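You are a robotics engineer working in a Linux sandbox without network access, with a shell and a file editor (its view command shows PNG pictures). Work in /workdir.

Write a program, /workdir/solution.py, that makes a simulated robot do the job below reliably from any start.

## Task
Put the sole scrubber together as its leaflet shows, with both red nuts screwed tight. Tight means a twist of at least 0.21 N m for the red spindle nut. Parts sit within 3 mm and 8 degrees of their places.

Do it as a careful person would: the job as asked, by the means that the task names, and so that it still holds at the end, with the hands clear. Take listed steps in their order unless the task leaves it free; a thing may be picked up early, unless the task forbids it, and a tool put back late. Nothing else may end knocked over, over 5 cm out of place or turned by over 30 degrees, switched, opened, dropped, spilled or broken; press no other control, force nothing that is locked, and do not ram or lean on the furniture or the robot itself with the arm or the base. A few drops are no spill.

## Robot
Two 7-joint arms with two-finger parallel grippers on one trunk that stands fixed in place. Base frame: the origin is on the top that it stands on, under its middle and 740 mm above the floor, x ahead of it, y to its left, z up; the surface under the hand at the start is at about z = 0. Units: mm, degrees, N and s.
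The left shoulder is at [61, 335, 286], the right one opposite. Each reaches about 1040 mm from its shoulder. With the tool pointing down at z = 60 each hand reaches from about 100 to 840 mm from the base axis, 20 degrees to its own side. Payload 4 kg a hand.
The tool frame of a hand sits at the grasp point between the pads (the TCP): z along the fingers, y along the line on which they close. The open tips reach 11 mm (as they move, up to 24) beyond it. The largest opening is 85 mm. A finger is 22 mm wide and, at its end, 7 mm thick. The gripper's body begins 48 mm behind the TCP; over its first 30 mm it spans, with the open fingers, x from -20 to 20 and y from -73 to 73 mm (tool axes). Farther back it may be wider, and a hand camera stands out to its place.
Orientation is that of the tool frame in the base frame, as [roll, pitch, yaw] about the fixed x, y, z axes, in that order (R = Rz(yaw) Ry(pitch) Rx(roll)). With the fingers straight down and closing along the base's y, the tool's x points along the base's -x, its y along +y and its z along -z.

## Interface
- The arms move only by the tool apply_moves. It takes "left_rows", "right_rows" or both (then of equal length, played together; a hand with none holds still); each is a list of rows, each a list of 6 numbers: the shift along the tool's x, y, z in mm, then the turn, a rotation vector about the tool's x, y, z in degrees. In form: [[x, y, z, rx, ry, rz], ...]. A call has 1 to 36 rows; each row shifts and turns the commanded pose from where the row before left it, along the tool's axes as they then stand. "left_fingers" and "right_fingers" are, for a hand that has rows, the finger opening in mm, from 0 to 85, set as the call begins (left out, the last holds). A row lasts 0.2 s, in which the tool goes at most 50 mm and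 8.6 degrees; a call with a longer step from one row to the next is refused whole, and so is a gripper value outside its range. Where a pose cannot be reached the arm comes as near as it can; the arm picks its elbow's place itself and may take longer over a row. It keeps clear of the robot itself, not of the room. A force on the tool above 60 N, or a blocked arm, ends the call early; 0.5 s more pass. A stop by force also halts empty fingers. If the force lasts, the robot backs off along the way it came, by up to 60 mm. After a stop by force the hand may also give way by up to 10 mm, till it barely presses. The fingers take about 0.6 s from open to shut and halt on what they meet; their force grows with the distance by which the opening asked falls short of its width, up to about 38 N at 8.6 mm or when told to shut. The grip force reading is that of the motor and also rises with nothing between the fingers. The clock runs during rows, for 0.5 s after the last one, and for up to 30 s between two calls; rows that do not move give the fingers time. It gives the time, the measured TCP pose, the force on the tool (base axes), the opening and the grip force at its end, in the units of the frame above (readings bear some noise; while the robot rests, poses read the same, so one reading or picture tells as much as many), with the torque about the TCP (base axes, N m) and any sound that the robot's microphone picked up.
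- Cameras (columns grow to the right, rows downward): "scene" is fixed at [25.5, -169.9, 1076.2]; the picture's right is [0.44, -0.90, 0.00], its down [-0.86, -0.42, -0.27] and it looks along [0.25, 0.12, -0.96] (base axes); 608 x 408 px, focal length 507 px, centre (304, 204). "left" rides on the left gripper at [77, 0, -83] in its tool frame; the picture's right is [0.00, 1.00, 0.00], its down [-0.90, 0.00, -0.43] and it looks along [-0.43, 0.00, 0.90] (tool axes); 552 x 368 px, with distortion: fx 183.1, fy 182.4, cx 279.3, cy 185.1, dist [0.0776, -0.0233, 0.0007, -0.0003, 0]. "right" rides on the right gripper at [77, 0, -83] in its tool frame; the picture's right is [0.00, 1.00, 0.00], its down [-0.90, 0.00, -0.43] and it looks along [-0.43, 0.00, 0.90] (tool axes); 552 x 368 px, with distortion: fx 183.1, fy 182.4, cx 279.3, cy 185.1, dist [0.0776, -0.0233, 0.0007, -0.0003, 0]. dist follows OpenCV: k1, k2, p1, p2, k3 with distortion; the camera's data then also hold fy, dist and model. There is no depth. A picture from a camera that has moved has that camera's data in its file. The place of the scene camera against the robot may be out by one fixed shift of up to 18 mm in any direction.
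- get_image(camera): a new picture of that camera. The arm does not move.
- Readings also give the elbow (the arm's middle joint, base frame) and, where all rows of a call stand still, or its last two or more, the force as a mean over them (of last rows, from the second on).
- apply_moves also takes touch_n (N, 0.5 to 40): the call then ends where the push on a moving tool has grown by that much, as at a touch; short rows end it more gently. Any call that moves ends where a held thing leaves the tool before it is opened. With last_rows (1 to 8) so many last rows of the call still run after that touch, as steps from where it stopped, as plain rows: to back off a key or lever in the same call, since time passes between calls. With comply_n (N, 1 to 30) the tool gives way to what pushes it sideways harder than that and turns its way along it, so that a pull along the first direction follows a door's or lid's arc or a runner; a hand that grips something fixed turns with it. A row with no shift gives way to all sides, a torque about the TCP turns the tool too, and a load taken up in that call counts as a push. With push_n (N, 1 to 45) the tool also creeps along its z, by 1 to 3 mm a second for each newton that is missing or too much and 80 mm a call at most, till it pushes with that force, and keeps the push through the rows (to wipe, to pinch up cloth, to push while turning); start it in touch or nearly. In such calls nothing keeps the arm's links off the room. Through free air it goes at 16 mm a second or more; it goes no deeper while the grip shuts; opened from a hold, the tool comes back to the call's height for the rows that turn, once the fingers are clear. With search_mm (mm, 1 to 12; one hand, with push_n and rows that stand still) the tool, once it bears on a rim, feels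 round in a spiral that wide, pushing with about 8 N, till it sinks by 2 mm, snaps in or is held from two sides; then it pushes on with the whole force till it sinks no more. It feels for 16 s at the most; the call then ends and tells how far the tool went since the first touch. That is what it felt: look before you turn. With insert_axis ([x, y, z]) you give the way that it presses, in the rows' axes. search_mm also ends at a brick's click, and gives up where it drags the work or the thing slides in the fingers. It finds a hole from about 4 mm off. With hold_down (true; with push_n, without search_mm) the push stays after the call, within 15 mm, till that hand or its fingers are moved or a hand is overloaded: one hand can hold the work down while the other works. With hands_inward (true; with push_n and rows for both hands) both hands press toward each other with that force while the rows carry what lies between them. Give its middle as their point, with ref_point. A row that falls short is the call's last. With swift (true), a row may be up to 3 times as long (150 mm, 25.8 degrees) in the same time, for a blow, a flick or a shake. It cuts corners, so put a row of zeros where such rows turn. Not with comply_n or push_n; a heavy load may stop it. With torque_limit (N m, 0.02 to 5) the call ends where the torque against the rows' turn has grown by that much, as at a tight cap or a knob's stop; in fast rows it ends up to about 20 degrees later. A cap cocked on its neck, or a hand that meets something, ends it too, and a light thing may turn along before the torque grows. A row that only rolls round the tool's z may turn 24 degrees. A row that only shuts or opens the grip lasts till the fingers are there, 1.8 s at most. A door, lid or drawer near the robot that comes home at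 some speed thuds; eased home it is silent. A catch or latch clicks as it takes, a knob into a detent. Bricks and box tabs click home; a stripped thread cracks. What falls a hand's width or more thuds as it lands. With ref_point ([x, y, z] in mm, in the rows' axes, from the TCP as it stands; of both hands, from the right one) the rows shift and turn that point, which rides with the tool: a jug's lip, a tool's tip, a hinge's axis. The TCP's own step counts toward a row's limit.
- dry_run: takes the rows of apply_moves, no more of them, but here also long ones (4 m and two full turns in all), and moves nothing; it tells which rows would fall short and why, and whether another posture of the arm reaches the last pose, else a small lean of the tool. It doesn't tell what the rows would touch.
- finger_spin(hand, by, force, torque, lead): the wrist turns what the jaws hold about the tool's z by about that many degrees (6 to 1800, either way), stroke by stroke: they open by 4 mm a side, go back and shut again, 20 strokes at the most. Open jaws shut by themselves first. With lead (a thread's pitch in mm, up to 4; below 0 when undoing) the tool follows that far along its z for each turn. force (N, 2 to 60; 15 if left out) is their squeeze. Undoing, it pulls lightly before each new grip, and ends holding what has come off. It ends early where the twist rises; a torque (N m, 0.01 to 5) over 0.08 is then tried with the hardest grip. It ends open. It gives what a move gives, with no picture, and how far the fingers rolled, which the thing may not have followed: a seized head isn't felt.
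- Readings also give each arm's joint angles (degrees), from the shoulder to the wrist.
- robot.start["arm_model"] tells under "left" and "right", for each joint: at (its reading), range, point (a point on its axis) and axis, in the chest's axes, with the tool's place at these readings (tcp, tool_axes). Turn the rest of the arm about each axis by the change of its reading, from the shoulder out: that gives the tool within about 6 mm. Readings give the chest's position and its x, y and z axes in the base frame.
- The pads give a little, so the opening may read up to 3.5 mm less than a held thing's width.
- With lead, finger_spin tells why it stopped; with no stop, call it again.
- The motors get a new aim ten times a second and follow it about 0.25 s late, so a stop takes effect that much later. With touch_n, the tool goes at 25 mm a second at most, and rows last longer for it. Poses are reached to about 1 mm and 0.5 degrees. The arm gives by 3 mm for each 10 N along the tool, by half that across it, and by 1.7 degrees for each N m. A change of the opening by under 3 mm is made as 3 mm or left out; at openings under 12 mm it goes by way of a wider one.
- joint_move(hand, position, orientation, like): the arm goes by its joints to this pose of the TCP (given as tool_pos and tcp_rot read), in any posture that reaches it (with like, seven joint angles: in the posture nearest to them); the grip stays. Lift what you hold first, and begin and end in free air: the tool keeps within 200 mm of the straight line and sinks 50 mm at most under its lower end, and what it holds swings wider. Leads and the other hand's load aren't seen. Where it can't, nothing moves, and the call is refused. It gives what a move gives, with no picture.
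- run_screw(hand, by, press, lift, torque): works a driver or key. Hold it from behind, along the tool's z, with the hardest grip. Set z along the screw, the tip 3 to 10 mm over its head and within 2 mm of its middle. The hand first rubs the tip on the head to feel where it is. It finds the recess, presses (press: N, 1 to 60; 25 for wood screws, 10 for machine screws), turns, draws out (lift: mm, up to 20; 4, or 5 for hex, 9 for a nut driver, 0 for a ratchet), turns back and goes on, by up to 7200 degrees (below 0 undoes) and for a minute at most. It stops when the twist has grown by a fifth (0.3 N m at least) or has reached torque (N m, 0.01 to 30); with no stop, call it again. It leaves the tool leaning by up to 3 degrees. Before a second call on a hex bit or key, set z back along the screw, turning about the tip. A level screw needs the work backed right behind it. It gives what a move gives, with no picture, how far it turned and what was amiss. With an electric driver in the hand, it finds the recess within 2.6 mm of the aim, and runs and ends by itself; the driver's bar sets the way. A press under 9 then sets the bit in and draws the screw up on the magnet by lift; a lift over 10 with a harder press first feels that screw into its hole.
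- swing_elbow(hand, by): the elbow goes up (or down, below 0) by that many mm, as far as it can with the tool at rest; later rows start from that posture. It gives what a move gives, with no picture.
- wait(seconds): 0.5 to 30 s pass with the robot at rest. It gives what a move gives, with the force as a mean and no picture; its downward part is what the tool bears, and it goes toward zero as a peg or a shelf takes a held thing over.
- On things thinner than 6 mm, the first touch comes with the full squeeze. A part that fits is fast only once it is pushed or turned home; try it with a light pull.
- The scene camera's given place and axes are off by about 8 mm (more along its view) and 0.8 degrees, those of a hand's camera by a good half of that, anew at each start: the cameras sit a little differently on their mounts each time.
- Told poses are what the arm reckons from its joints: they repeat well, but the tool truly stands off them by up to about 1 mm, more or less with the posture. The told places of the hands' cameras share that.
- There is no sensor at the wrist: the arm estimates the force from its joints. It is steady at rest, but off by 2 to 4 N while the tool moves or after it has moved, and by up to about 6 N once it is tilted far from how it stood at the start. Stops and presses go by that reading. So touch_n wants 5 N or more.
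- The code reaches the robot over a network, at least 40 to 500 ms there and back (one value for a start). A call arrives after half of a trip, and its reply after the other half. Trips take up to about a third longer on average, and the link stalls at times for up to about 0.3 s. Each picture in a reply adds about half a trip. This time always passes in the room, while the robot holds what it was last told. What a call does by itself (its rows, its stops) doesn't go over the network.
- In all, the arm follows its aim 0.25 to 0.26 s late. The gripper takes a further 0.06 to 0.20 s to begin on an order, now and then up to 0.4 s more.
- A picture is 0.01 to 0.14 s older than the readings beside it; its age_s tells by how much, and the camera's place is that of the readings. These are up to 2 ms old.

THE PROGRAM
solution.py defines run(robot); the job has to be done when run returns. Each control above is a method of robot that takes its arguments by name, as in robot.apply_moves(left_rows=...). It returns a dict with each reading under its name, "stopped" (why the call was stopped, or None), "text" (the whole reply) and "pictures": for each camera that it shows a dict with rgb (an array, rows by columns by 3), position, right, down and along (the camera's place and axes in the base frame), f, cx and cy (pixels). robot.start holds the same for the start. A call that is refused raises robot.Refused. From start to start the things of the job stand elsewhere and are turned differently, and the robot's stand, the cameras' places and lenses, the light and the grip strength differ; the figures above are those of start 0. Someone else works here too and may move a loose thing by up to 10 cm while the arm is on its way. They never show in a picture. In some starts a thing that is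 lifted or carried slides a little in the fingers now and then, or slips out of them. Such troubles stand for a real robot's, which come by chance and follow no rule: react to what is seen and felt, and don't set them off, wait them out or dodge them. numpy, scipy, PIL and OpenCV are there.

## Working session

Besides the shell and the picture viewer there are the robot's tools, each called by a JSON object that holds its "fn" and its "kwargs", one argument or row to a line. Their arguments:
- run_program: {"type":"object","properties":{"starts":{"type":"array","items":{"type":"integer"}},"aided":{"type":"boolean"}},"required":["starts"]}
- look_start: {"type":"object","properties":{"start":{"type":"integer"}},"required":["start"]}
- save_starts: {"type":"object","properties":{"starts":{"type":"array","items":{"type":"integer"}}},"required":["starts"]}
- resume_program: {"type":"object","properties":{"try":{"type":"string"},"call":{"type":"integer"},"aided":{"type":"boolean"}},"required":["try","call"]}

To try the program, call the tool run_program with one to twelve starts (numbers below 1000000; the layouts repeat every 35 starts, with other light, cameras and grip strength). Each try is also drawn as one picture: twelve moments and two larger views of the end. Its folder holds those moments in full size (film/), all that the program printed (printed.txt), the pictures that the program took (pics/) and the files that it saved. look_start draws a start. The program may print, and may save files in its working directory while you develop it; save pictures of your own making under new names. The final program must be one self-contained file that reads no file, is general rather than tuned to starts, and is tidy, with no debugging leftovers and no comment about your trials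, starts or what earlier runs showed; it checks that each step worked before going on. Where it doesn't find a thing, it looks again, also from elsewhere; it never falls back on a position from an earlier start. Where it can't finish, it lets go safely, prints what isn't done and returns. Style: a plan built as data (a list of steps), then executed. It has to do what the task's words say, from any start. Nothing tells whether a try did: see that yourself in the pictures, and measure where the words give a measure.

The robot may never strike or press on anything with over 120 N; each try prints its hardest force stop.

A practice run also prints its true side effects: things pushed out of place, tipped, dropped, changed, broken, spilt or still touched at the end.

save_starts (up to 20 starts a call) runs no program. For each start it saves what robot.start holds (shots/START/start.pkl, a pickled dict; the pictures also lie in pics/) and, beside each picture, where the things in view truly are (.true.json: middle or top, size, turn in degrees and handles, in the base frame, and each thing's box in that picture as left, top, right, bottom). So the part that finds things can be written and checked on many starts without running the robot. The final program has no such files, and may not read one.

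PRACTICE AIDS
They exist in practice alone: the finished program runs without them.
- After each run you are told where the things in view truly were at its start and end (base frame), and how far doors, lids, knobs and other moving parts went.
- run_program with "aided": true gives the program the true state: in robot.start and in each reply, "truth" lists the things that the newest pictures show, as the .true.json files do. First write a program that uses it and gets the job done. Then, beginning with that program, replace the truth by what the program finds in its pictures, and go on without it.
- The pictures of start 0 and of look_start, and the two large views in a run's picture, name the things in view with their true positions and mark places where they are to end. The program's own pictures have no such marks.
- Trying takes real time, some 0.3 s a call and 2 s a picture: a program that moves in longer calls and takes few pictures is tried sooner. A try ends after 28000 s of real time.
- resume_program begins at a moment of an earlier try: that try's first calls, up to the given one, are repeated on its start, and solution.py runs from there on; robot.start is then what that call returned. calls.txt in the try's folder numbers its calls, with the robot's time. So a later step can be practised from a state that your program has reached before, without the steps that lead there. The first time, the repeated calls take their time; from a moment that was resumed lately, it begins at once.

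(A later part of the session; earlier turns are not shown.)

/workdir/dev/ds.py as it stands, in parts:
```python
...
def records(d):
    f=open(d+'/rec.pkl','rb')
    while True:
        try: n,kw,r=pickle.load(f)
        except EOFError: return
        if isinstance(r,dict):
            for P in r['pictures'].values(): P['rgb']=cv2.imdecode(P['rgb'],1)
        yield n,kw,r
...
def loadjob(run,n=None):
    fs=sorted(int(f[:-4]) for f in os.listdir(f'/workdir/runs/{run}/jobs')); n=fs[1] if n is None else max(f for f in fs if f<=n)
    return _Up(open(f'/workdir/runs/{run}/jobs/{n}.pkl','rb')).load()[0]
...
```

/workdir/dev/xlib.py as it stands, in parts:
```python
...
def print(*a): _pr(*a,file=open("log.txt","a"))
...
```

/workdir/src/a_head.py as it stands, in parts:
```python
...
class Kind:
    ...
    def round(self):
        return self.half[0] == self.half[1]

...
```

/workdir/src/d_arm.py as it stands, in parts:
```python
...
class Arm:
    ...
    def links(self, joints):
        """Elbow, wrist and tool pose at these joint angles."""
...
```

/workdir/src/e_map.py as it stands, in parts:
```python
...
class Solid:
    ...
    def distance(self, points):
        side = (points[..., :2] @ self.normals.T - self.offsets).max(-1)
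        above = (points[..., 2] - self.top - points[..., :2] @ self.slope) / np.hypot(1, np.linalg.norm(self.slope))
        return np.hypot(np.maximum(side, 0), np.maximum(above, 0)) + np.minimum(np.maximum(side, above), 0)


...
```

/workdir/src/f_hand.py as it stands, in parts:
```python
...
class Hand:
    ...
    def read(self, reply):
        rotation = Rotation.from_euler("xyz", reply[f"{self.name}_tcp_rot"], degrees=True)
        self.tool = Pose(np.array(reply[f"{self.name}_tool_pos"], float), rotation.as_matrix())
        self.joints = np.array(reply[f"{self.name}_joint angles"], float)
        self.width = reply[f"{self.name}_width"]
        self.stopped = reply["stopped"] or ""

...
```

```bash
cd /workdir; grep -v "stroke" runs/027_start48/log.txt | head -70 | cut -c1-260; cat dev/ds.py dev/calls.py dev/dig.sh dev/jq.py
```

```text
survey {'right': (array([427.79,  29.7 ,   0.  ]), np.float64(-0.17)), 'left': (array([427.99,  29.5 ,   0.  ]), np.float64(-0.06))} missing [] solids 6
== #61 t=108.6 mount flange -1
pick left [ 218. -123.    0.] yaw 110 lean 0 gap 43.7
  held #70 [ 217.03 -124.23] -12.8 w 39.3 in tool [ 0.53 -0.   25.  ] truth ([218.0, -124.0, 5.0], 167.0, 0)
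#74 t=156.5 joint_move STOP stopped (left hand): the held thing left the tool; the commanded pose is now the measured one []
!! #74 t=156.5 SETBACK in travel: the flange has slipped out of the fingers
== #74 t=156.5 mount flange -1
#74 search flange [ 218.3  -123.76  175.04]
#74 look_round [ 218.3  -123.76  175.04]
#87  found (array([226.36, -32.79,   4.5 ]), array([0., 0., 1.]), array([0.81, 0.59, 0.  ])) truth ([226.0, -32.0, 5.0], -54.0, 0)
pick right [273. 266.   0.] yaw 250 lean 0 gap 19.6
  held #96 [272.05 265.48] -0.2 w 40.0 in tool [-0.53  0.   25.  ] truth ([273.0, 266.0, 5.0], 90.0, 0)
  in: calls 3 foot 76.4 seat [427.54 -50.3   56.  ] 0 truth ([428.0, -50.0, 61.0], 89.0, 0)
== #106 t=241.8 mount flange 1
pick right [ 372. -205.    0.] yaw 200 lean 0 gap 26.0
  held #115 [ 371.31 -204.38] 13.4 w 39.6 in tool [-0.21  0.   25.3 ] truth ([372.0, -205.0, 5.0], -166.0, 0)
  in: calls 3 foot 75.5 seat [428.03 109.7   56.  ] 0 truth ([428.0, 110.0, 61.0], -179.0, 0)
== #125 t=283.1 mount brush 0
pick right [259. 145.   0.] yaw 158 lean 0 gap 57.1
update changed [('flange', array([226., -33.])), ('brush', array([257., 145.])), ('black ring', array([350., 289.])), ('black ring', array([ 452., -183.])), ('blue ring', array([565., 309.])), ('blue ring', array([ 460., -336.])), ('white ring', array([ 278., 
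!! #128 t=286.4 SETBACK in pick: a part has been moved
== #128 t=286.4 mount brush 0
pick right [257. 145.   0.] yaw 338 lean 0 gap 57.1
  held #137 [257.46 145.37] 158.0 w 44.9 in tool [-0.25 -0.   38.2 ] truth ([258.0, 145.0, 16.0], 68.0, 0)
  in: calls 3 foot 54.7 seat [427.79  29.7   50.  ] 0 truth ([428.0, 29.0, 66.0], -90.0, 0)
== #147 t=340.9 mount black ring -1
pick right [ 452. -183.    0.] yaw 240 lean 0 gap 19.1
  held #156 [ 451.25 -183.03] -18.3 w 54.0 in tool [-0.54 -0.   24.  ] truth ([452.0, -183.0, 10.0], -108.0, 0)
  in: calls 3 foot 75.7 seat [427.54 -50.3   65.  ] 0 truth ([428.0, -50.0, 74.0], -89.0, 0)
== #166 t=382.6 mount black ring 1
pick right [350. 289.   0.] yaw 240 lean 0 gap 28.9
  held #175 [349.19 288.8 ] -10.2 w 54.9 in tool [-0.87  0.   23.5 ] truth ([350.0, 289.0, 9.0], 81.0, 0)
  in: calls 3 foot 75.7 seat [428.03 109.7   65.  ] 0 truth ([428.0, 110.0, 74.0], 90.0, 0)
== #185 t=423.8 mount blue ring -1
pick right [ 460. -336.    0.] yaw 180 lean 0 gap 34.5
  slant [ 17.68  17.68 150.  ]
  held #194 [ 460.77 -335.14] -23.0 w 54.9 in tool [ 0.27  0.   24.  ] truth ([461.0, -336.0, 9.0], 68.0, 0)
  slant [ 17.68  17.68 150.  ]
  in: calls 3 foot 82.9 seat [427.54 -50.3   83.  ] 0 truth ([428.0, -50.0, 92.0], 91.0, 0)
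== #204 t=464.9 mount blue ring 1
pick left [565. 309.   0.] yaw 130 lean 0 gap 20.4
  route 2
  held #217 [565.07 307.95] -21.6 w 54.9 in tool [ 0.54  0.   23.8 ] truth ([565.0, 309.0, 9.0], 159.0, 0)
  in: calls 3 foot 83.0 seat [428.08 109.5   83.  ] 0 truth ([428.0, 110.0, 92.0], -180.0, 0)
== #227 t=515.8 mount white ring -1
pick left [ 278. -237.    0.] yaw 110 lean 0 gap 31.7
  held #236 [ 278.14 -237.07] -40.4 w 54.3 in tool [ 0.26  0.   23.8 ] truth ([278.0, -236.0, 9.0], -40.0, 0)
  in: calls 3 foot 101.0 seat [427.9 -50.5 101. ] 0 truth ([428.0, -50.0, 110.0], 1.0, 0)
== #246 t=553.0 mount white ring 1
pick left [401. 395.   0.] yaw 90 lean -30 gap 8.3
  slant [  0. -25. 150.]
  route 2
  held #256 [399.02 393.46] 13.6 w 54.0 in tool [10.34  0.   23.82] truth ([399.0, 395.0, 9.0], 102.0, 0)
  slant [ 35.36 -35.36 150.  ]
  in: calls 3 foot 101.2 seat [428.08 109.5  101.  ] 90 truth ([428.0, 110.0, 110.0], 178.0, 0)
== #266 t=597.6 mount flange -1
pick right [294. 363.   0.] yaw 260 lean 10 gap 14.4
  route 2
  route 2
  held #281 [292.54 363.42] -26.7 w 39.6 in tool [-3.43 -0.   26.  ] truth ([293.0, 363.0, 5.0], -27.0, 0)
  in: calls 3 foot 118.8 seat [427.54 -50.3  119.  ] -90 truth ([428.0, -51.0, 124.0], -91.0, 0)
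== #291 t=648.8 mount flange 1
pick right [226. -33.   0.] yaw 290 lean 0 gap 10.8
  held #300 [225.02 -32.63] 35.7 w 39.6 in tool [-0.4 -0.  25.1] truth ([226.0, -32.0, 5.0], -54.0, 0)
  slant [  0. -25. 150.]
  in: calls 3 foot 119.0 seat [428.03 109.7  119.  ] 0 truth ([428.0, 110.0, 124.0], -90.0, 0)
== #310 t=687.2 mount guard -1
pick right [225.   6.   0.] yaw 200 lean 0 gap 79.4
  held #318 [225.56   7.28] 20.2 w 4.0 in tool [-0.39  0.   65.2 ] truth ([226.0, 7.0, 31.0], 110.0, 0)
#321 t=706.5 apply_moves STOP stopped in row 2 (right hand): the held thing left the tool; the commanded pose is now the measured one []
import pickle,glob,time,sys,os
for f in sorted(glob.glob('/workdir/src/[a-h]_*.py')): exec(compile(open(f).read(),f,'exec'))
np.set_printoptions(precision=2,suppress=True,linewidth=200)
def dbg(*a): print(*a)
def toolpose(r,h): return Pose(np.array(r[h+'_tool_pos'],float),Rotation.from_euler('xyz',r[h+'_tcp_rot'],degrees=True).as_matrix())
def records(d):
    f=open(d+'/rec.pkl','rb')
    while True:
        try: n,kw,r=pickle.load(f)
        except EOFError: return
        if isinstance(r,dict):
            for P in r['pictures'].values(): P['rgb']=cv2.imdecode(P['rgb'],1)
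        yield n,kw,r
def load(s,cal=True):
    d=sorted(glob.glob(f'/workdir/runs/01[23]_start{s}'))[-1]; views=[]; T={}
    for n,kw,r in records(d):
        if n=='start': st=r; eyes={h:Eye(r['pictures'][h],toolpose(r,h)) for h in HANDS}
        if not isinstance(r,dict): continue
        if 'left_tool_pos' in r: last=r
        if n=='get_image':
            h=kw['camera']; v=View(eyes[h],r['pictures'][h]['rgb'],toolpose(last,h)); v.hand=h; v.tag='sur' if sum(x.hand==h for x in views)<8 else 'cal'; views.append(v)
        for t in r.get('truth',[]): T[(t['name'],tuple(t['centre']))]=t
    for h in eyes: eyes[h].balance([v for v in views if v.hand==h and v.tag=='sur'])
    H=None
    if cal:
        fn=f'/workdir/dev/cal{s}.pkl'
        if not os.path.exists(fn):
            H0=spot_housing(views[:8]); out={}
            for h in HANDS:
                H,e=calibrate([v for v in views if v.hand==h and v.tag=='cal'],H0); out[h]=(H.p,H.R,eyes[h].mount.p,eyes[h].mount.R)
            pickle.dump(out,open(fn,'wb'))
        out=pickle.load(open(fn,'rb'))
        for h in HANDS: eyes[h].mount=Pose(*out[h][2:]); H=Pose(*out[h][:2])
    return st,eyes,views,list(T.values()),H

def kindof(n):
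    for k,v in {'black brush':'black ring','blue brush':'blue ring','white brush':'white ring','flange':'flange','nut':'nut','guard':'guard','sole brush':'brush'}.items():
        if k in n: return v

def truepose(t):
    k=kindof(t['name']); return Pose.flat(*t['centre'][:2],t['foot_top_z'][0],t['yaw']+(0 if KINDS[k].round else 90))

class _Up(pickle.Unpickler):
    def persistent_load(s,i): return None if i=='REC' else globals()[i[4:]]
def loadjob(run,n=None):
    fs=sorted(int(f[:-4]) for f in os.listdir(f'/workdir/runs/{run}/jobs')); n=fs[1] if n is None else max(f for f in fs if f<=n)
    return _Up(open(f'/workdir/runs/{run}/jobs/{n}.pkl','rb')).load()[0]
def shots(run,job=None):
    """All pictures of a run as Views with .n .hand .width .grip .truth"""
    job=job or loadjob(run); eyes={h.name:h.eye for h in job.hands}; out=[]
    for i,(n,kw,r) in enumerate(records('/workdir/runs/'+run)):
        if not isinstance(r,dict): continue
        if 'left_tool_pos' in r: last=r
        if n=='get_image':
            h=kw['camera']; v=View(eyes[h],r['pictures'][h]['rgb'],toolpose(last,h)); v.n=i; v.hand=h; v.width=last[h+'_width']; v.grip=last[h+'_grasp_force']
            v.truth=[t for t in r.get('truth',[]) if kindof(t['name'])]; out.append(v)
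    return job,out
def loadviews(fn):
    out=[]
    for e,d in pickle.load(open(fn,'rb')):
        eye=Eye.__new__(Eye); eye.__dict__=e; eye.mount=Pose(**e['mount']) if isinstance(e['mount'],dict) else e['mount']
        v=View(eye,d['rgb'],Pose(**d['tool'])); v.__dict__.update({k:x for k,x in d.items() if k not in('tool',)}); out.append(v)
    return out
import sys,pickle,numpy as np
np.set_printoptions(precision=1,suppress=True,linewidth=220)
d=sys.argv[1]; a=int(sys.argv[2]); b=int(sys.argv[3]); want=sys.argv[4:] 
last={}
def near(r,h):
    if h+'_tool_pos' in r: last[h]=np.array(r[h+'_tool_pos'])
    c=[t for t in r.get('truth',[]) if any(w in t['name'] for w in want)]
    c=sorted(c,key=lambda t:np.linalg.norm(t['centre']-last.get(h,np.zeros(3))))[:1]
    return [(t['centre'],t['yaw'],t['tilt']) for t in c]
f=open(f'/workdir/runs/{d}/rec.pkl','rb'); n=0
while True:
    try: name,kw,r=pickle.load(f)
    except EOFError: break
    if a<=n<=b:
        h=kw.get('hand') or kw.get('camera') or ('left' if 'left_rows' in kw else 'right')
        if isinstance(r,str): print(n,name,h,'REFUSED',np.array(kw.get('position',[])),np.array(kw.get('like',[])))
        elif name=='dry_run': print(n,'dry_run',r['text'][:150])
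        elif name=='get_image':
            print(n,'image',h,near(r,h))
        else:
            rows=kw.get(h+'_rows'); ex={k:v for k,v in kw.items() if not k.endswith('_rows') and k not in('hand','position','orientation','like')}
            print(n,f"t={r['clock']}",name[:5],h[0],len(rows) if rows else '',ex or '','p',np.array(r[h+'_tool_pos']),'r',np.array(r[h+'_tcp_rot']).round(),'w',r[h+'_width'],'g',r[h+'_grasp_force'],'F',np.array(r[h+'_force']),
                  ('q '+str(np.array(r[h+'_joint angles']).round())+(' goal '+str(np.array(kw['like']).round()) if r['stopped'] else '')) if name=='joint_move' else '',(r['stopped'] or '')[:70],near(r,h) or '')
    n+=1
#!/bin/sh
for d in "$@"; do echo "--- $d"; grep -E '!!|search|found|set_down|changed|REFUSED|blocked|thud|STOP|Traceback|in: calls ([5-9]|[1-9][0-9])' $d/log.txt | cut -c1-${W:-170} | head -${N:-14}; done
import sys,pickle,numpy as np,glob
np.set_printoptions(precision=0,suppress=True,linewidth=220)
Q=[];B=[]
for d in sys.argv[1:]:
    f=open(d+'/rec.pkl','rb'); n=0
    while True:
        try: name,kw,r=pickle.load(f)
        except EOFError: break
        if n==0 and not Q: print(np.array(r['arm_model']['right']['range']).T)
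        if isinstance(r,dict) and 'left_joint angles' in r:
            h=kw.get('hand') or ('left' if 'left_rows' in kw else 'right')
            row=(d[5:],n,h,np.array(r[h+'_joint angles']),np.array(r[h+'_elbow']),np.array(r[h+'_tool_pos']))
            (B if 'leant' in r['text'] or 'blocked' in r['text'] else Q).append(row)
        n+=1
seen=set()
for b in B:
    if (b[0],b[1]//25) not in seen: print('B',*b); seen.add((b[0],b[1]//25))
Q.sort(key=lambda r:-r[3][3]); seen=set()
for q in Q:
    if q[0] not in seen and len(seen)<12: print('ok',*q); seen.add(q[0])
```

```bash
cd /workdir; grep -v "stroke" runs/027_start48/log.txt | sed -n 70,105p | cut -c1-330; python dev/jq.py runs/027_start48 runs/021_start5 | cut -c1-200
```

```text
#321 t=706.5 apply_moves STOP stopped in row 2 (right hand): the held thing left the tool; the commanded pose is now the measured one []
!! #321 t=706.5 SETBACK in pick: the guard has slipped out of the fingers
== #321 t=706.5 mount guard -1
#321 search guard [225.9    6.34  99.5 ]
#321 look_round [225.9    6.34  99.5 ]
#332  found (array([222.29,   5.37,  31.  ]), array([0., 0., 1.]), array([0.93, 0.35, 0.  ])) truth ([222.0, 6.0, 31.0], 111.0, 0)
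pick left [449. 259.   0.] yaw 96 lean 0 gap 43.8
  held #344 [448.69 258.82] 96.4 w 4.0 in tool [ 0.38  0.   64.9 ] truth ([449.0, 259.0, 31.0], 6.0, 0)
#347 t=775.4 apply_moves STOP stopped in row 4 (left hand): the held thing left the tool; the commanded pose is now the measured one ['heard: thud']
!! #347 t=775.4 SETBACK in pick: the guard has slipped out of the fingers
== #347 t=775.4 mount guard -1
#347 search guard [448.6  258.81  99.5 ]
#347 look_round [448.6  258.81  99.5 ]
#358  found (array([447.53, 258.68,  31.  ]), array([0., 0., 1.]), array([ 0.11, -0.99,  0.  ])) truth ([448.0, 259.0, 31.0], 6.0, 0)
pick left [222.   5.   0.] yaw 201 lean 0 gap 79.4
  held #366 [222.33   5.27] 20.8 w 4.0 in tool [ 0.07  0.   65.  ] truth ([222.0, 5.0, 31.0], 111.0, 0)
  in: calls 3 foot 49.8 seat [ 427.84 -105.5    50.  ] 0 truth ([428.0, -105.0, 81.0], 90.0, 0)
== #376 t=859.9 mount guard 1
pick left [448. 259.   0.] yaw 276 lean 0 gap 61.5
  held #384 [447.1  258.46] -83.7 w 4.0 in tool [ 0.07  0.   64.4 ] truth ([447.0, 259.0, 31.0], 6.0, 0)
  in: calls 3 foot 50.1 seat [428.14 164.5   50.  ] 180 truth ([428.0, 165.0, 81.0], -90.0, 0)
== #394 t=904.6 mount nut -1
pick left [ 195. -218.    0.] yaw 100 lean 0 gap 44.4
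  held #403 [ 193.68 -217.99] 0.0 w 29.2 in tool [ 0.23  0.   28.  ] truth ([194.0, -217.0, 7.0], -124.0, 0)
#407 t=928.6 joint_move STOP stopped (left hand): the held thing left the tool; the commanded pose is now the measured one ['heard: thud, thud']
!! #407 t=928.6 SETBACK in travel: the nut has slipped out of the fingers
== #407 t=928.6 mount nut -1
#407 search nut [ 195.23 -217.92  178.59]
#407 look_round [ 195.23 -217.92  178.59]
#422 look_round [ 194.1  -180.17   14.  ]
#434  found (array([ 194.09, -180.04,    7.  ]), array([-0.,  0., -1.]), array([ 0.7 , -0.72, -0.  ])) truth ([194.0, -180.0, 7.0], -11.0, 180)
pick right [159. 331.   0.] yaw 180 lean -20 gap 14.4
  slant [ 35.36 -35.36 150.  ]
  held #444 [158.67 331.1 ] 0.0 w 29.6 in tool [ 7.69 -0.   28.81] truth ([159.0, 331.0, 7.0], 143.0, 0)
  slant [ 35.36 -35.36 150.  ]
  in: calls 3 foot 135.5 seat [427.54 -50.3  135.  ] 30 truth ([428.0, -50.0, 142.0], 173.0, 0)
[[-175. -126. -175.    2. -175. -117. -175.]
 [ 175.  126.  175.  145.  175.  117.  175.]]
B 027_start48 550 right [  -4.   38.    6.  133.  -42.   66. -146.] [ 315. -355.  619.] [ 214. -172.  138.]
B 027_start48 578 right [  -5.   36.    6.  133.  -42.   67. -147.] [ 308. -356.  625.] [ 214. -172.  143.]
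B 027_start48 603 right [  -4.   37.    6.  133.  -42.   66. -146.] [ 311. -355.  622.] [ 214. -172.  140.]
B 027_start48 627 right [  -5.   36.    6.  133.  -41.   67. -147.] [ 306. -356.  626.] [ 214. -172.  146.]
B 027_start48 653 right [  -5.   35.    5.  132.  -41.   68. -149.] [ 299. -357.  631.] [ 214. -172.  152.]
B 027_start48 677 right [  -4.   38.    6.  133.  -42.   66. -145.] [ 319. -355.  617.] [ 214. -172.  134.]
B 021_start5 251 right [-16.  69. -85. 143. -79. -48. -47.] [ 433. -447.  442.] [261. -57.  69.]
ok 021_start5 250 right [-14.  70. -86. 145. -74. -55. -72.] [ 440. -436.  434.] [270. -63.  65.]
ok 027_start48 433 right [ 41.  -8.   1. 136.   0.  52.  80.] [  22. -370.  703.] [ 209. -206.  200.]
```

```bash
cd /workdir; grep -v "stroke" runs/027_start48/log.txt | sed -n 106,130p | cut -c1-420; python dev/calls.py 027_start48 535 556 nut | cut -c1-260; ls runs/027_start48 runs/027_start48/jobs
```

```text
  set on 135.0 0.96
== #454 t=1054.6 tighten nut -1
  flush 1 125.7 0.95
== #536 t=1201.2 mount nut 1
pick right [ 194. -180.   14.] yaw 150 lean -40 gap 28.9
  held #544 [ 192.72 -179.1 ] -61.4 w 29.2 in tool [ 1.81 -0.   15.13] truth ([194.0, -180.0, 7.0], -11.0, 180)
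#547 set_down
#550 t=1241.0 apply_moves STOP stopped in row 2 (right hand): the arm was blocked (upper arm on something outside); the commanded pose is now the measured one ['the right upper arm leant on something, up to 69 N']
!! #550 t=1241.0 SETBACK in set_down: the tool did not arrive: stopped in row 2 (right hand): the arm was blocked (upper arm on something outside); the commanded pose is now the measured one
#551 set_down
#554 t=1247.1 apply_moves STOP stopped in row 2 (right hand): the arm was blocked (upper arm on something outside); the commanded pose is now the measured one ['the right upper arm leant on something, up to 61 N']
!! #554 t=1247.1 SETBACK in set_down: the tool did not arrive: stopped in row 2 (right hand): the arm was blocked (upper arm on something outside); the commanded pose is now the measured one
#555 set_down
#558 t=1252.7 apply_moves STOP stopped in row 2 (right hand): the arm was blocked (upper arm on something outside); the commanded pose is now the measured one ['the right upper arm leant on something, up to 64 N']
!! #558 t=1252.7 SETBACK in set_down: the tool did not arrive: stopped in row 2 (right hand): the arm was blocked (upper arm on something outside); the commanded pose is now the measured one
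#559 set_down
#562 t=1258.9 apply_moves STOP stopped in row 2 (right hand): the arm was blocked (upper arm on something outside); the commanded pose is now the measured one ['the right upper arm leant on something, up to 70 N']
!! #562 t=1258.9 SETBACK in set_down: the tool did not arrive: stopped in row 2 (right hand): the arm was blocked (upper arm on something outside); the commanded pose is now the measured one
#563 set_down
#566 t=1264.9 apply_moves STOP stopped in row 2 (right hand): the arm was blocked (upper arm on something outside); the commanded pose is now the measured one ['the right upper arm leant on something, up to 66 N']
!! #566 t=1264.9 SETBACK in set_down: the tool did not arrive: stopped in row 2 (right hand): the arm was blocked (upper arm on something outside); the commanded pose is now the measured one
#567 set_down
#570 t=1270.6 apply_moves STOP stopped in row 2 (right hand): the arm was blocked (upper arm on something outside); the commanded pose is now the measured one ['the right upper arm leant on something, up to 61 N']
!! #570 t=1270.6 SETBACK in set_down: the tool did not arrive: stopped in row 2 (right hand): the arm was blocked (upper arm on something outside); the commanded pose is now the measured one
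#571 set_down
535 t=1201.2 apply r 12 {'touch_n': 20} p [427.7 -50.1 210.1] r [-180.    0.   38.] w 45.2 g 0.0 F [ 1.8 -0.2 -0.8]   [([428.0, -50.0, 135.0], 152.0, 0)]
536 image right [([428.0, -50.0, 135.0], 152.0, 0)]
537 t=1211.0 joint r   p [ 200.9 -184.3  177.1] r [-180.   40.  -30.] w 45.2 g 0.1 F [ 0.8  0.7 -0.6] q [  8.  20.  -0. 127. -25.  68. -21.]  [([194.0, -180.0, 7.0], -11.0, 180)]
538 dry_run every row is in reach
539 image right [([194.0, -180.0, 7.0], -11.0, 180)]
540 t=1215.3 apply r 3 {'touch_n': 12, 'right_fingers': 45.0} p [ 200.9 -184.4  102. ] r [-180.   40.  -30.] w 45.2 g 0.1 F [ 0.4 -0.5  0.3]   [([194.0, -180.0, 7.0], -11.0, 180)]
541 t=1216.9 apply r 1 {'touch_n': 12, 'right_fingers': 45.0} p [ 201.5 -184.2   76.6] r [-180.   40.  -30.] w 45.2 g 0.1 F [0.7 0.2 0.7]   [([194.0, -180.0, 7.0], -11.0, 180)]
542 image right [([194.0, -180.0, 7.0], -11.0, 180)]
543 t=1220.3 apply r 11 {'touch_n': 8} p [ 199.8 -183.3   25.9] r [-180.   40.  -30.] w 45.2 g 0.0 F [-0.1  1.4 -0.8]   [([194.0, -180.0, 7.0], -11.0, 180)]
544 t=1221.5 apply r 1 {'right_fingers': 0.0} p [ 199.9 -183.3   26.1] r [-180.   40.  -30.] w 29.2 g 21.1 F [-0.2  1.4 -0.4]   [([194.0, -180.0, 7.0], -11.0, 180)]
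545 t=1222.5 apply r 1 {'touch_n': 20} p [ 199.3 -183.6   36.6] r [-180.   40.  -30.] w 29.2 g 20.8 F [ 0.4  1.2 -0.4]   [([194.0, -180.0, 18.0], -11.0, 180)]
546 t=1224.1 apply r 1 {'touch_n': 20} p [ 199.8 -183.7   61.6] r [-180.   40.  -30.] w 29.2 g 21.0 F [ 1.7  0.8 -0.6]   [([194.0, -180.0, 42.0], -11.0, 180)]
547 t=1229.3 apply r 4 {'touch_n': 20} p [ 199.4 -183.4  176.4] r [-180.   40.  -30.] w 29.2 g 20.2 F [ 1.   0.1 -1.4]   [([194.0, -179.0, 158.0], -11.0, 180)]
548 t=1237.8 joint r   p [ 213.7 -172.9  172.1] r [ 137.  -41. -178.] w 29.2 g 20.5 F [ 1.6 -0.1 -1. ] q [ -10.   32.   -0.  132.  -38.   69. -154.]  [([200.0, -160.0, 165.0], -120.0, 90)]
549 dry_run every row is in reach
550 t=1241.0 apply r 5 {'touch_n': 10} p [ 213.5 -172.4  137.6] r [ 137.  -40. -178.] w 29.2 g 20.8 F [ 0.9  0.1 -0.6]  stopped in row 2 (right hand): the arm was blocked (upper arm on somet [([200.0, -160.0, 131.0], -120.0, 91)]
551 t=1243.0 apply r 2 {'touch_n': 20} p [ 213.7 -172.8  172.1] r [ 137.  -41. -178.] w 29.2 g 21.0 F [ 0.3  0.6 -2.7]   [([200.0, -160.0, 165.0], -120.0, 90)]
552 t=1244.2 joint r   p [ 213.5 -172.8  172. ] r [ 137.  -41. -178.] w 29.2 g 20.3 F [ 0.8  0.1 -2.4] q [ -10.   32.   -1.  132.  -38.   69. -154.]  [([200.0, -160.0, 165.0], -120.0, 90)]
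553 dry_run every row is in reach
554 t=1247.1 apply r 5 {'touch_n': 10} p [ 213.7 -172.2  150. ] r [ 137.  -40. -178.] w 29.2 g 20.4 F [ 1.   0.6 -1. ]  stopped in row 2 (right hand): the arm was blocked (upper arm on somet [([200.0, -160.0, 143.0], -120.0, 91)]
555 t=1248.6 apply r 1 {'touch_n': 20} p [ 213.  -172.6  172.1] r [ 137.  -41. -178.] w 29.2 g 20.7 F [ 1.   1.3 -2.7]   [([200.0, -160.0, 165.0], -121.0, 90)]
556 t=1249.8 joint r   p [ 213.1 -172.7  171.8] r [ 137.  -41. -178.] w 29.2 g 20.7 F [ 1.3  1.3 -2.8] q [ -10.   32.   -1.  132.  -38.   69. -154.]  [([200.0, -160.0, 165.0], -120.0, 90)]
runs/027_start48:
calls.txt
film
film.png
jobs
log.txt
pics
printed.txt
rec.pkl
solution.py

runs/027_start48/jobs:
0.pkl
106.pkl
125.pkl
128.pkl
147.pkl
166.pkl
185.pkl
204.pkl
227.pkl
246.pkl
266.pkl
291.pkl
310.pkl
321.pkl
347.pkl
376.pkl
394.pkl
407.pkl
454.pkl
536.pkl
550.pkl
554.pkl
558.pkl
562.pkl
566.pkl
570.pkl
574.pkl
578.pkl
582.pkl
587.pkl
591.pkl
595.pkl
599.pkl
603.pkl
607.pkl
61.pkl
611.pkl
615.pkl
619.pkl
623.pkl
627.pkl
631.pkl
635.pkl
641.pkl
645.pkl
649.pkl
653.pkl
657.pkl
661.pkl
665.pkl
669.pkl
673.pkl
677.pkl
681.pkl
685.pkl
689.pkl
74.pkl
```

```bash
cd /workdir; cat > /tmp/a.py <<'E'
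exec(open('/workdir/dev/ds.py').read())
job=loadjob('027_start48',550)
for s in job.bench.others: print(s.top,s.slope,s.corners.round().tolist()[:8])
h=job.hands[0]
for i,(n,kw,r) in enumerate(records('runs/027_start48')):
    if i in (548,550,554):
        q=np.array(r['right_joint angles']); e,w,t=h.arm.links(q)
        print(i,q,'elbow',e,r['right_elbow'],'wrist',w,'tool',t.p,r['right_tool_pos'],'shoulder',h.arm.shoulder)
        pts=np.r_[np.linspace(w,e,7),np.linspace(e,h.arm.shoulder,9)]
        for s in job.bench.others: print('   ',s.distance(pts).round())
    if i==0: print(r['arm_model']['right'])
E
python /tmp/a.py
```

```text
50.0 [0. 0.] [[348.0, 556.0], [236.0, 676.0], [228.0, 676.0], [220.0, 668.0], [200.0, 580.0], [192.0, 532.0], [192.0, 432.0], [196.0, 420.0]]
140.0 [0. 0.] [[440.0, 512.0], [404.0, 580.0], [400.0, 584.0], [392.0, 584.0], [340.0, 540.0], [336.0, 536.0], [332.0, 528.0], [316.0, 472.0]]
-798.8006390000918 [ 1.53 -0.02] [[723.0, 206.0], [527.0, 208.0], [527.0, 204.0], [527.0, 197.0], [527.0, 189.0], [526.0, 141.0], [524.0, -39.0], [522.0, -156.0]]
86.0 [0. 0.] [[608.0, 400.0], [564.0, 584.0], [560.0, 588.0], [552.0, 588.0], [548.0, 584.0], [520.0, 540.0], [520.0, 408.0], [532.0, 380.0]]
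3000.0 [0. 0.] [[2700.0, 2000.0], [700.0, 2000.0], [700.0, -2000.0], [2700.0, -2000.0]]
3000.0 [0. 0.] [[2000.0, -443.0], [-2000.0, -443.0], [-2000.0, -2443.0], [2000.0, -2443.0]]
{'at': [19.46, 23.3, -20.25, 77.32, 8.02, 80.73, 140.74], 'range': [[-175.0, 175.0], [-126.0, 126.0], [-175.0, 175.0], [2.0, 145.0], [-175.0, 175.0], [-117.0, 117.0], [-175.0, 175.0]], 'point': [[60.0, -330.0, -128.3], [61.8, -335.1, 0.0], [142.4, -313.4, 193.3], [216.9, -280.7, 387.4], [371.9, -144.9, 354.8], [452.5, -78.3, 337.8], [452.5, -78.2, 170.4]], 'axis': [[0.0, 0.0, 1.0], [-0.3332, 0.9429, 0.0], [-0.373, -0.1318, -0.9184], [-0.6123, 0.7787, 0.1369], [-0.762, -0.6274, 0.1604], [-0.6357, 0.7719, -0.0008], [-0.0011, 0.0001, 1.0]], 'slides': [False, False, False, False, False, False, False], 'tcp': [452.7, -78.2, 28.3], 'tool_axes': [[-1.0, -0.0037, -0.0011], [-0.0037, 1.0, -0.0001], [0.0011, -0.0001, -1.0]]}
548 [  -9.6   31.8   -0.1  131.6  -38.2   69.2 -153.7] elbow [ 278.48 -366.99  643.36] [276.9, -372.0, 643.8] wrist [ 367.15 -381.57  341.93] tool [ 212.83 -174.13  171.81] [213.7, -172.9, 172.1] shoulder [  59.83 -330.01  285.7 ]
    [840. 855. 873. 894. 917. 943. 971. 971. 941. 913. 888. 864. 842. 822. 804. 788.]
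    [817. 828. 843. 860. 880. 902. 926. 926. 898. 872. 848. 825. 804. 785. 769. 769.]
    [348. 390. 432. 475. 517. 560. 602. 602. 612. 624. 636. 649. 663. 678. 694. 710.]
    [798. 813. 831. 852. 875. 900. 927. 927. 897. 877. 868. 861. 857. 856. 857. 861.]
    [333. 348. 362. 377. 392. 407. 422. 422. 449. 476. 504. 531. 558. 586. 613. 640.]
    [ 61.  64.  66.  69.  71.  74.  76.  76.  81.  85.  90.  94.  99. 104. 108. 113.]
550 [  -4.4   37.5    6.4  132.6  -41.8   66.2 -145.9] elbow [ 315.26 -349.67  619.56] [315.0, -354.9, 619.2] wrist [ 366.06 -379.46  310.59] tool [ 211.84 -173.77  138.25] [213.5, -172.4, 137.6] shoulder [  59.83 -330.01  285.7 ]
    [827. 839. 855. 873. 894. 917. 943. 943. 916. 891. 869. 849. 831. 815. 800. 788.]
    [808. 815. 826. 840. 857. 876. 898. 898. 875. 852. 832. 812. 795. 779. 766. 769.]
    [334. 369. 405. 440. 476. 512. 548. 548. 564. 582. 601. 621. 642. 664. 687. 710.]
    [786. 798. 812. 830. 851. 874. 899. 899. 873. 848. 840. 839. 841. 845. 852. 861.]
    [334. 342. 351. 359. 368. 376. 385. 385. 417. 449. 481. 512. 544. 576. 608. 640.]
    [ 64.  69.  73.  78.  83.  88.  93.  93.  96.  98. 101. 103. 106. 108. 111. 113.]
554 [  -4.8   35.2    5.7  132.4  -40.9   67.5 -148.1] elbow [ 301.56 -350.31  629.58] [301.1, -356.0, 630.1] wrist [ 366.   -378.87  323.04] tool [ 212.45 -173.22  150.07] [213.7, -172.2, 150.0] shoulder [  59.83 -330.01  285.7 ]
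    [831. 843. 859. 878. 899. 923. 950. 950. 922. 896. 873. 853. 834. 816. 801. 788.]
    [810. 818. 830. 844. 862. 882. 904. 904. 880. 856. 835. 815. 796. 780. 766. 769.]
    [340. 378. 416. 454. 492. 530. 569. 569. 583. 598. 614. 632. 650. 669. 689. 710.]
    [789. 802. 817. 835. 856. 880. 906. 906. 878. 854. 848. 846. 846. 848. 854. 861.]
    [334. 345. 355. 366. 377. 388. 398. 398. 429. 459. 489. 519. 550. 580. 610. 640.]
    [ 64.  69.  74.  78.  83.  88.  93.  93.  95.  98. 100. 103. 105. 108. 110. 113.]
```

View /workdir/runs/027_start48/film.png

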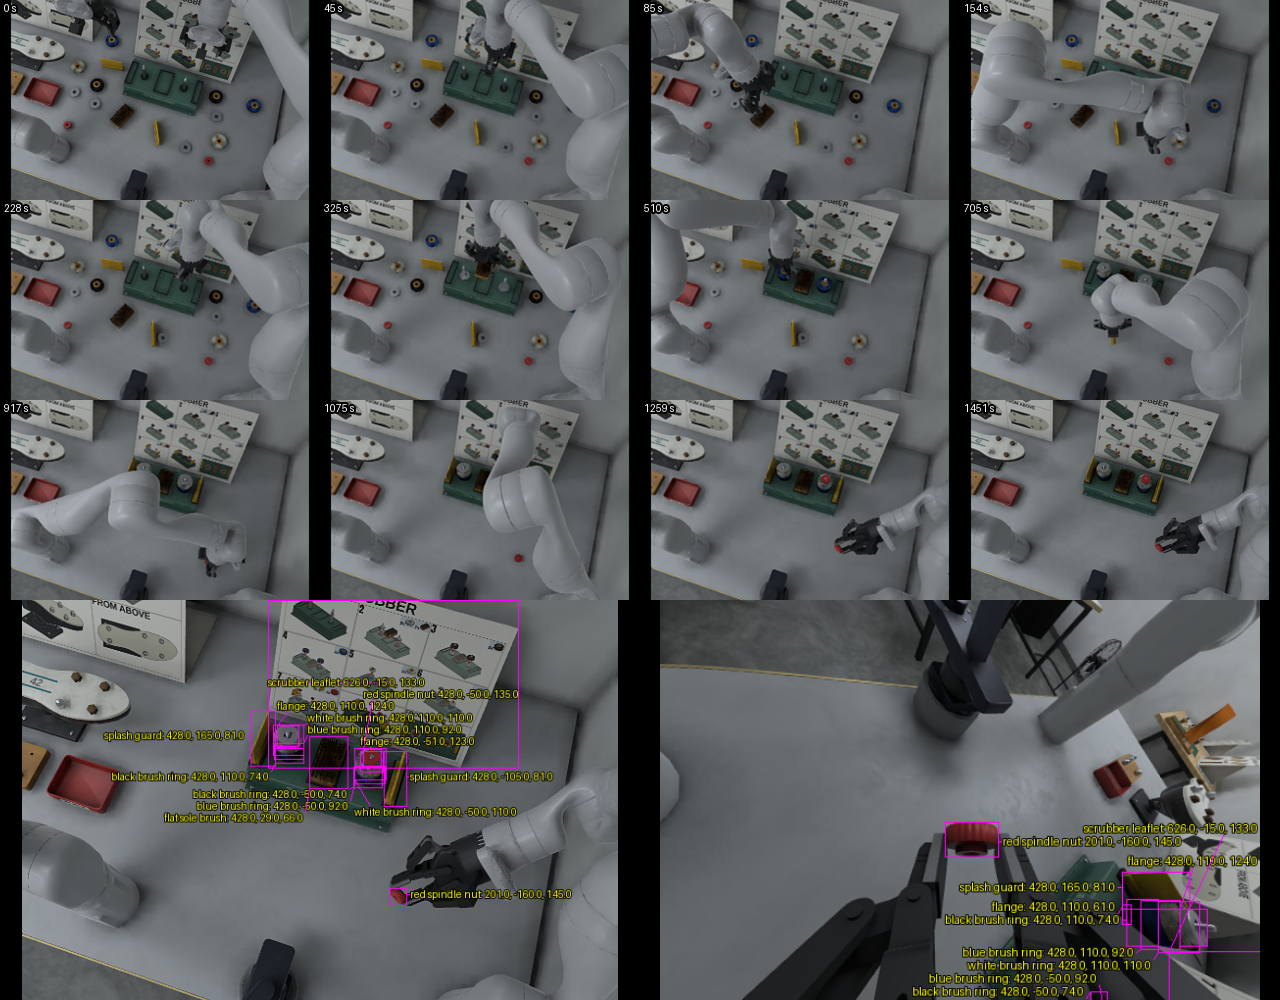

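```bash
cd /workdir; cat runs/0[12]*/log.txt 2>/dev/null | grep STOP | sed -E 's/^#[0-9]+ t=[0-9.]+ //; s/[0-9]+/N/g; s/(left|right)/H/g' | cut -c1-230 | sort | uniq -c | sort -rn | head -30; cat dev/sub.py
```

```text
    120 finger_spin STOP the jaws are shut, and hold nothing []
     71 finger_spin STOP the twist at the wrist rose to the torque asked for []
     37 apply_moves STOP stopped in row N (H hand): the arm was blocked (upper arm on something outside); the commanded pose is now the measured one ['the H upper arm leant on something, up to N N']
     15 apply_moves STOP stopped in row N (H hand): the torque grew by the amount asked; the commanded pose is now the measured one []
     12 apply_moves STOP stopped in row N (H hand): the held thing H the tool; the commanded pose is now the measured one []
      5 joint_move STOP stopped (H hand): the held thing H the tool; the commanded pose is now the measured one ['heard: thud']
      5 finger_spin STOP the grip shut on nothing []
      5 finger_spin STOP it turns too hard, or the strokes slip, at about N.N N m []
      4 joint_move STOP stopped (H hand): the force on the tool passed its limit at N N (the readings are from after the stop); the commanded pose is now the measured one []
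      3 apply_moves STOP stopped in row N (H hand): the held thing H the tool; the commanded pose is now the measured one ['heard: thud']
      3 apply_moves STOP stopped in row N (H hand): the arm was blocked; the commanded pose is now the measured one ['the H upper arm leant on something, up to N N']
      2 joint_move STOP stopped (H hand): the held thing H the tool; the commanded pose is now the measured one ['heard: thud, thud']
      2 joint_move STOP stopped (H hand): the arm was blocked (hand on something outside); the commanded pose is now the measured one []
      2 apply_moves STOP None ['the H upper arm leant on something, up to N N']
      1 joint_move STOP stopped (H hand): the held thing H the tool; the commanded pose is now the measured one []
      1 joint_move STOP None ['the H upper arm leant on something, up to N N']
      1 apply_moves STOP None ['heard: thud']
def sub(f,a,b,n=1):
    s=open(f).read(); assert s.count(a)>=1,(f,a); assert n!=1 or s.count(a)==1,(f,a,s.count(a)); open(f,'w').write(s.replace(a,b))
```

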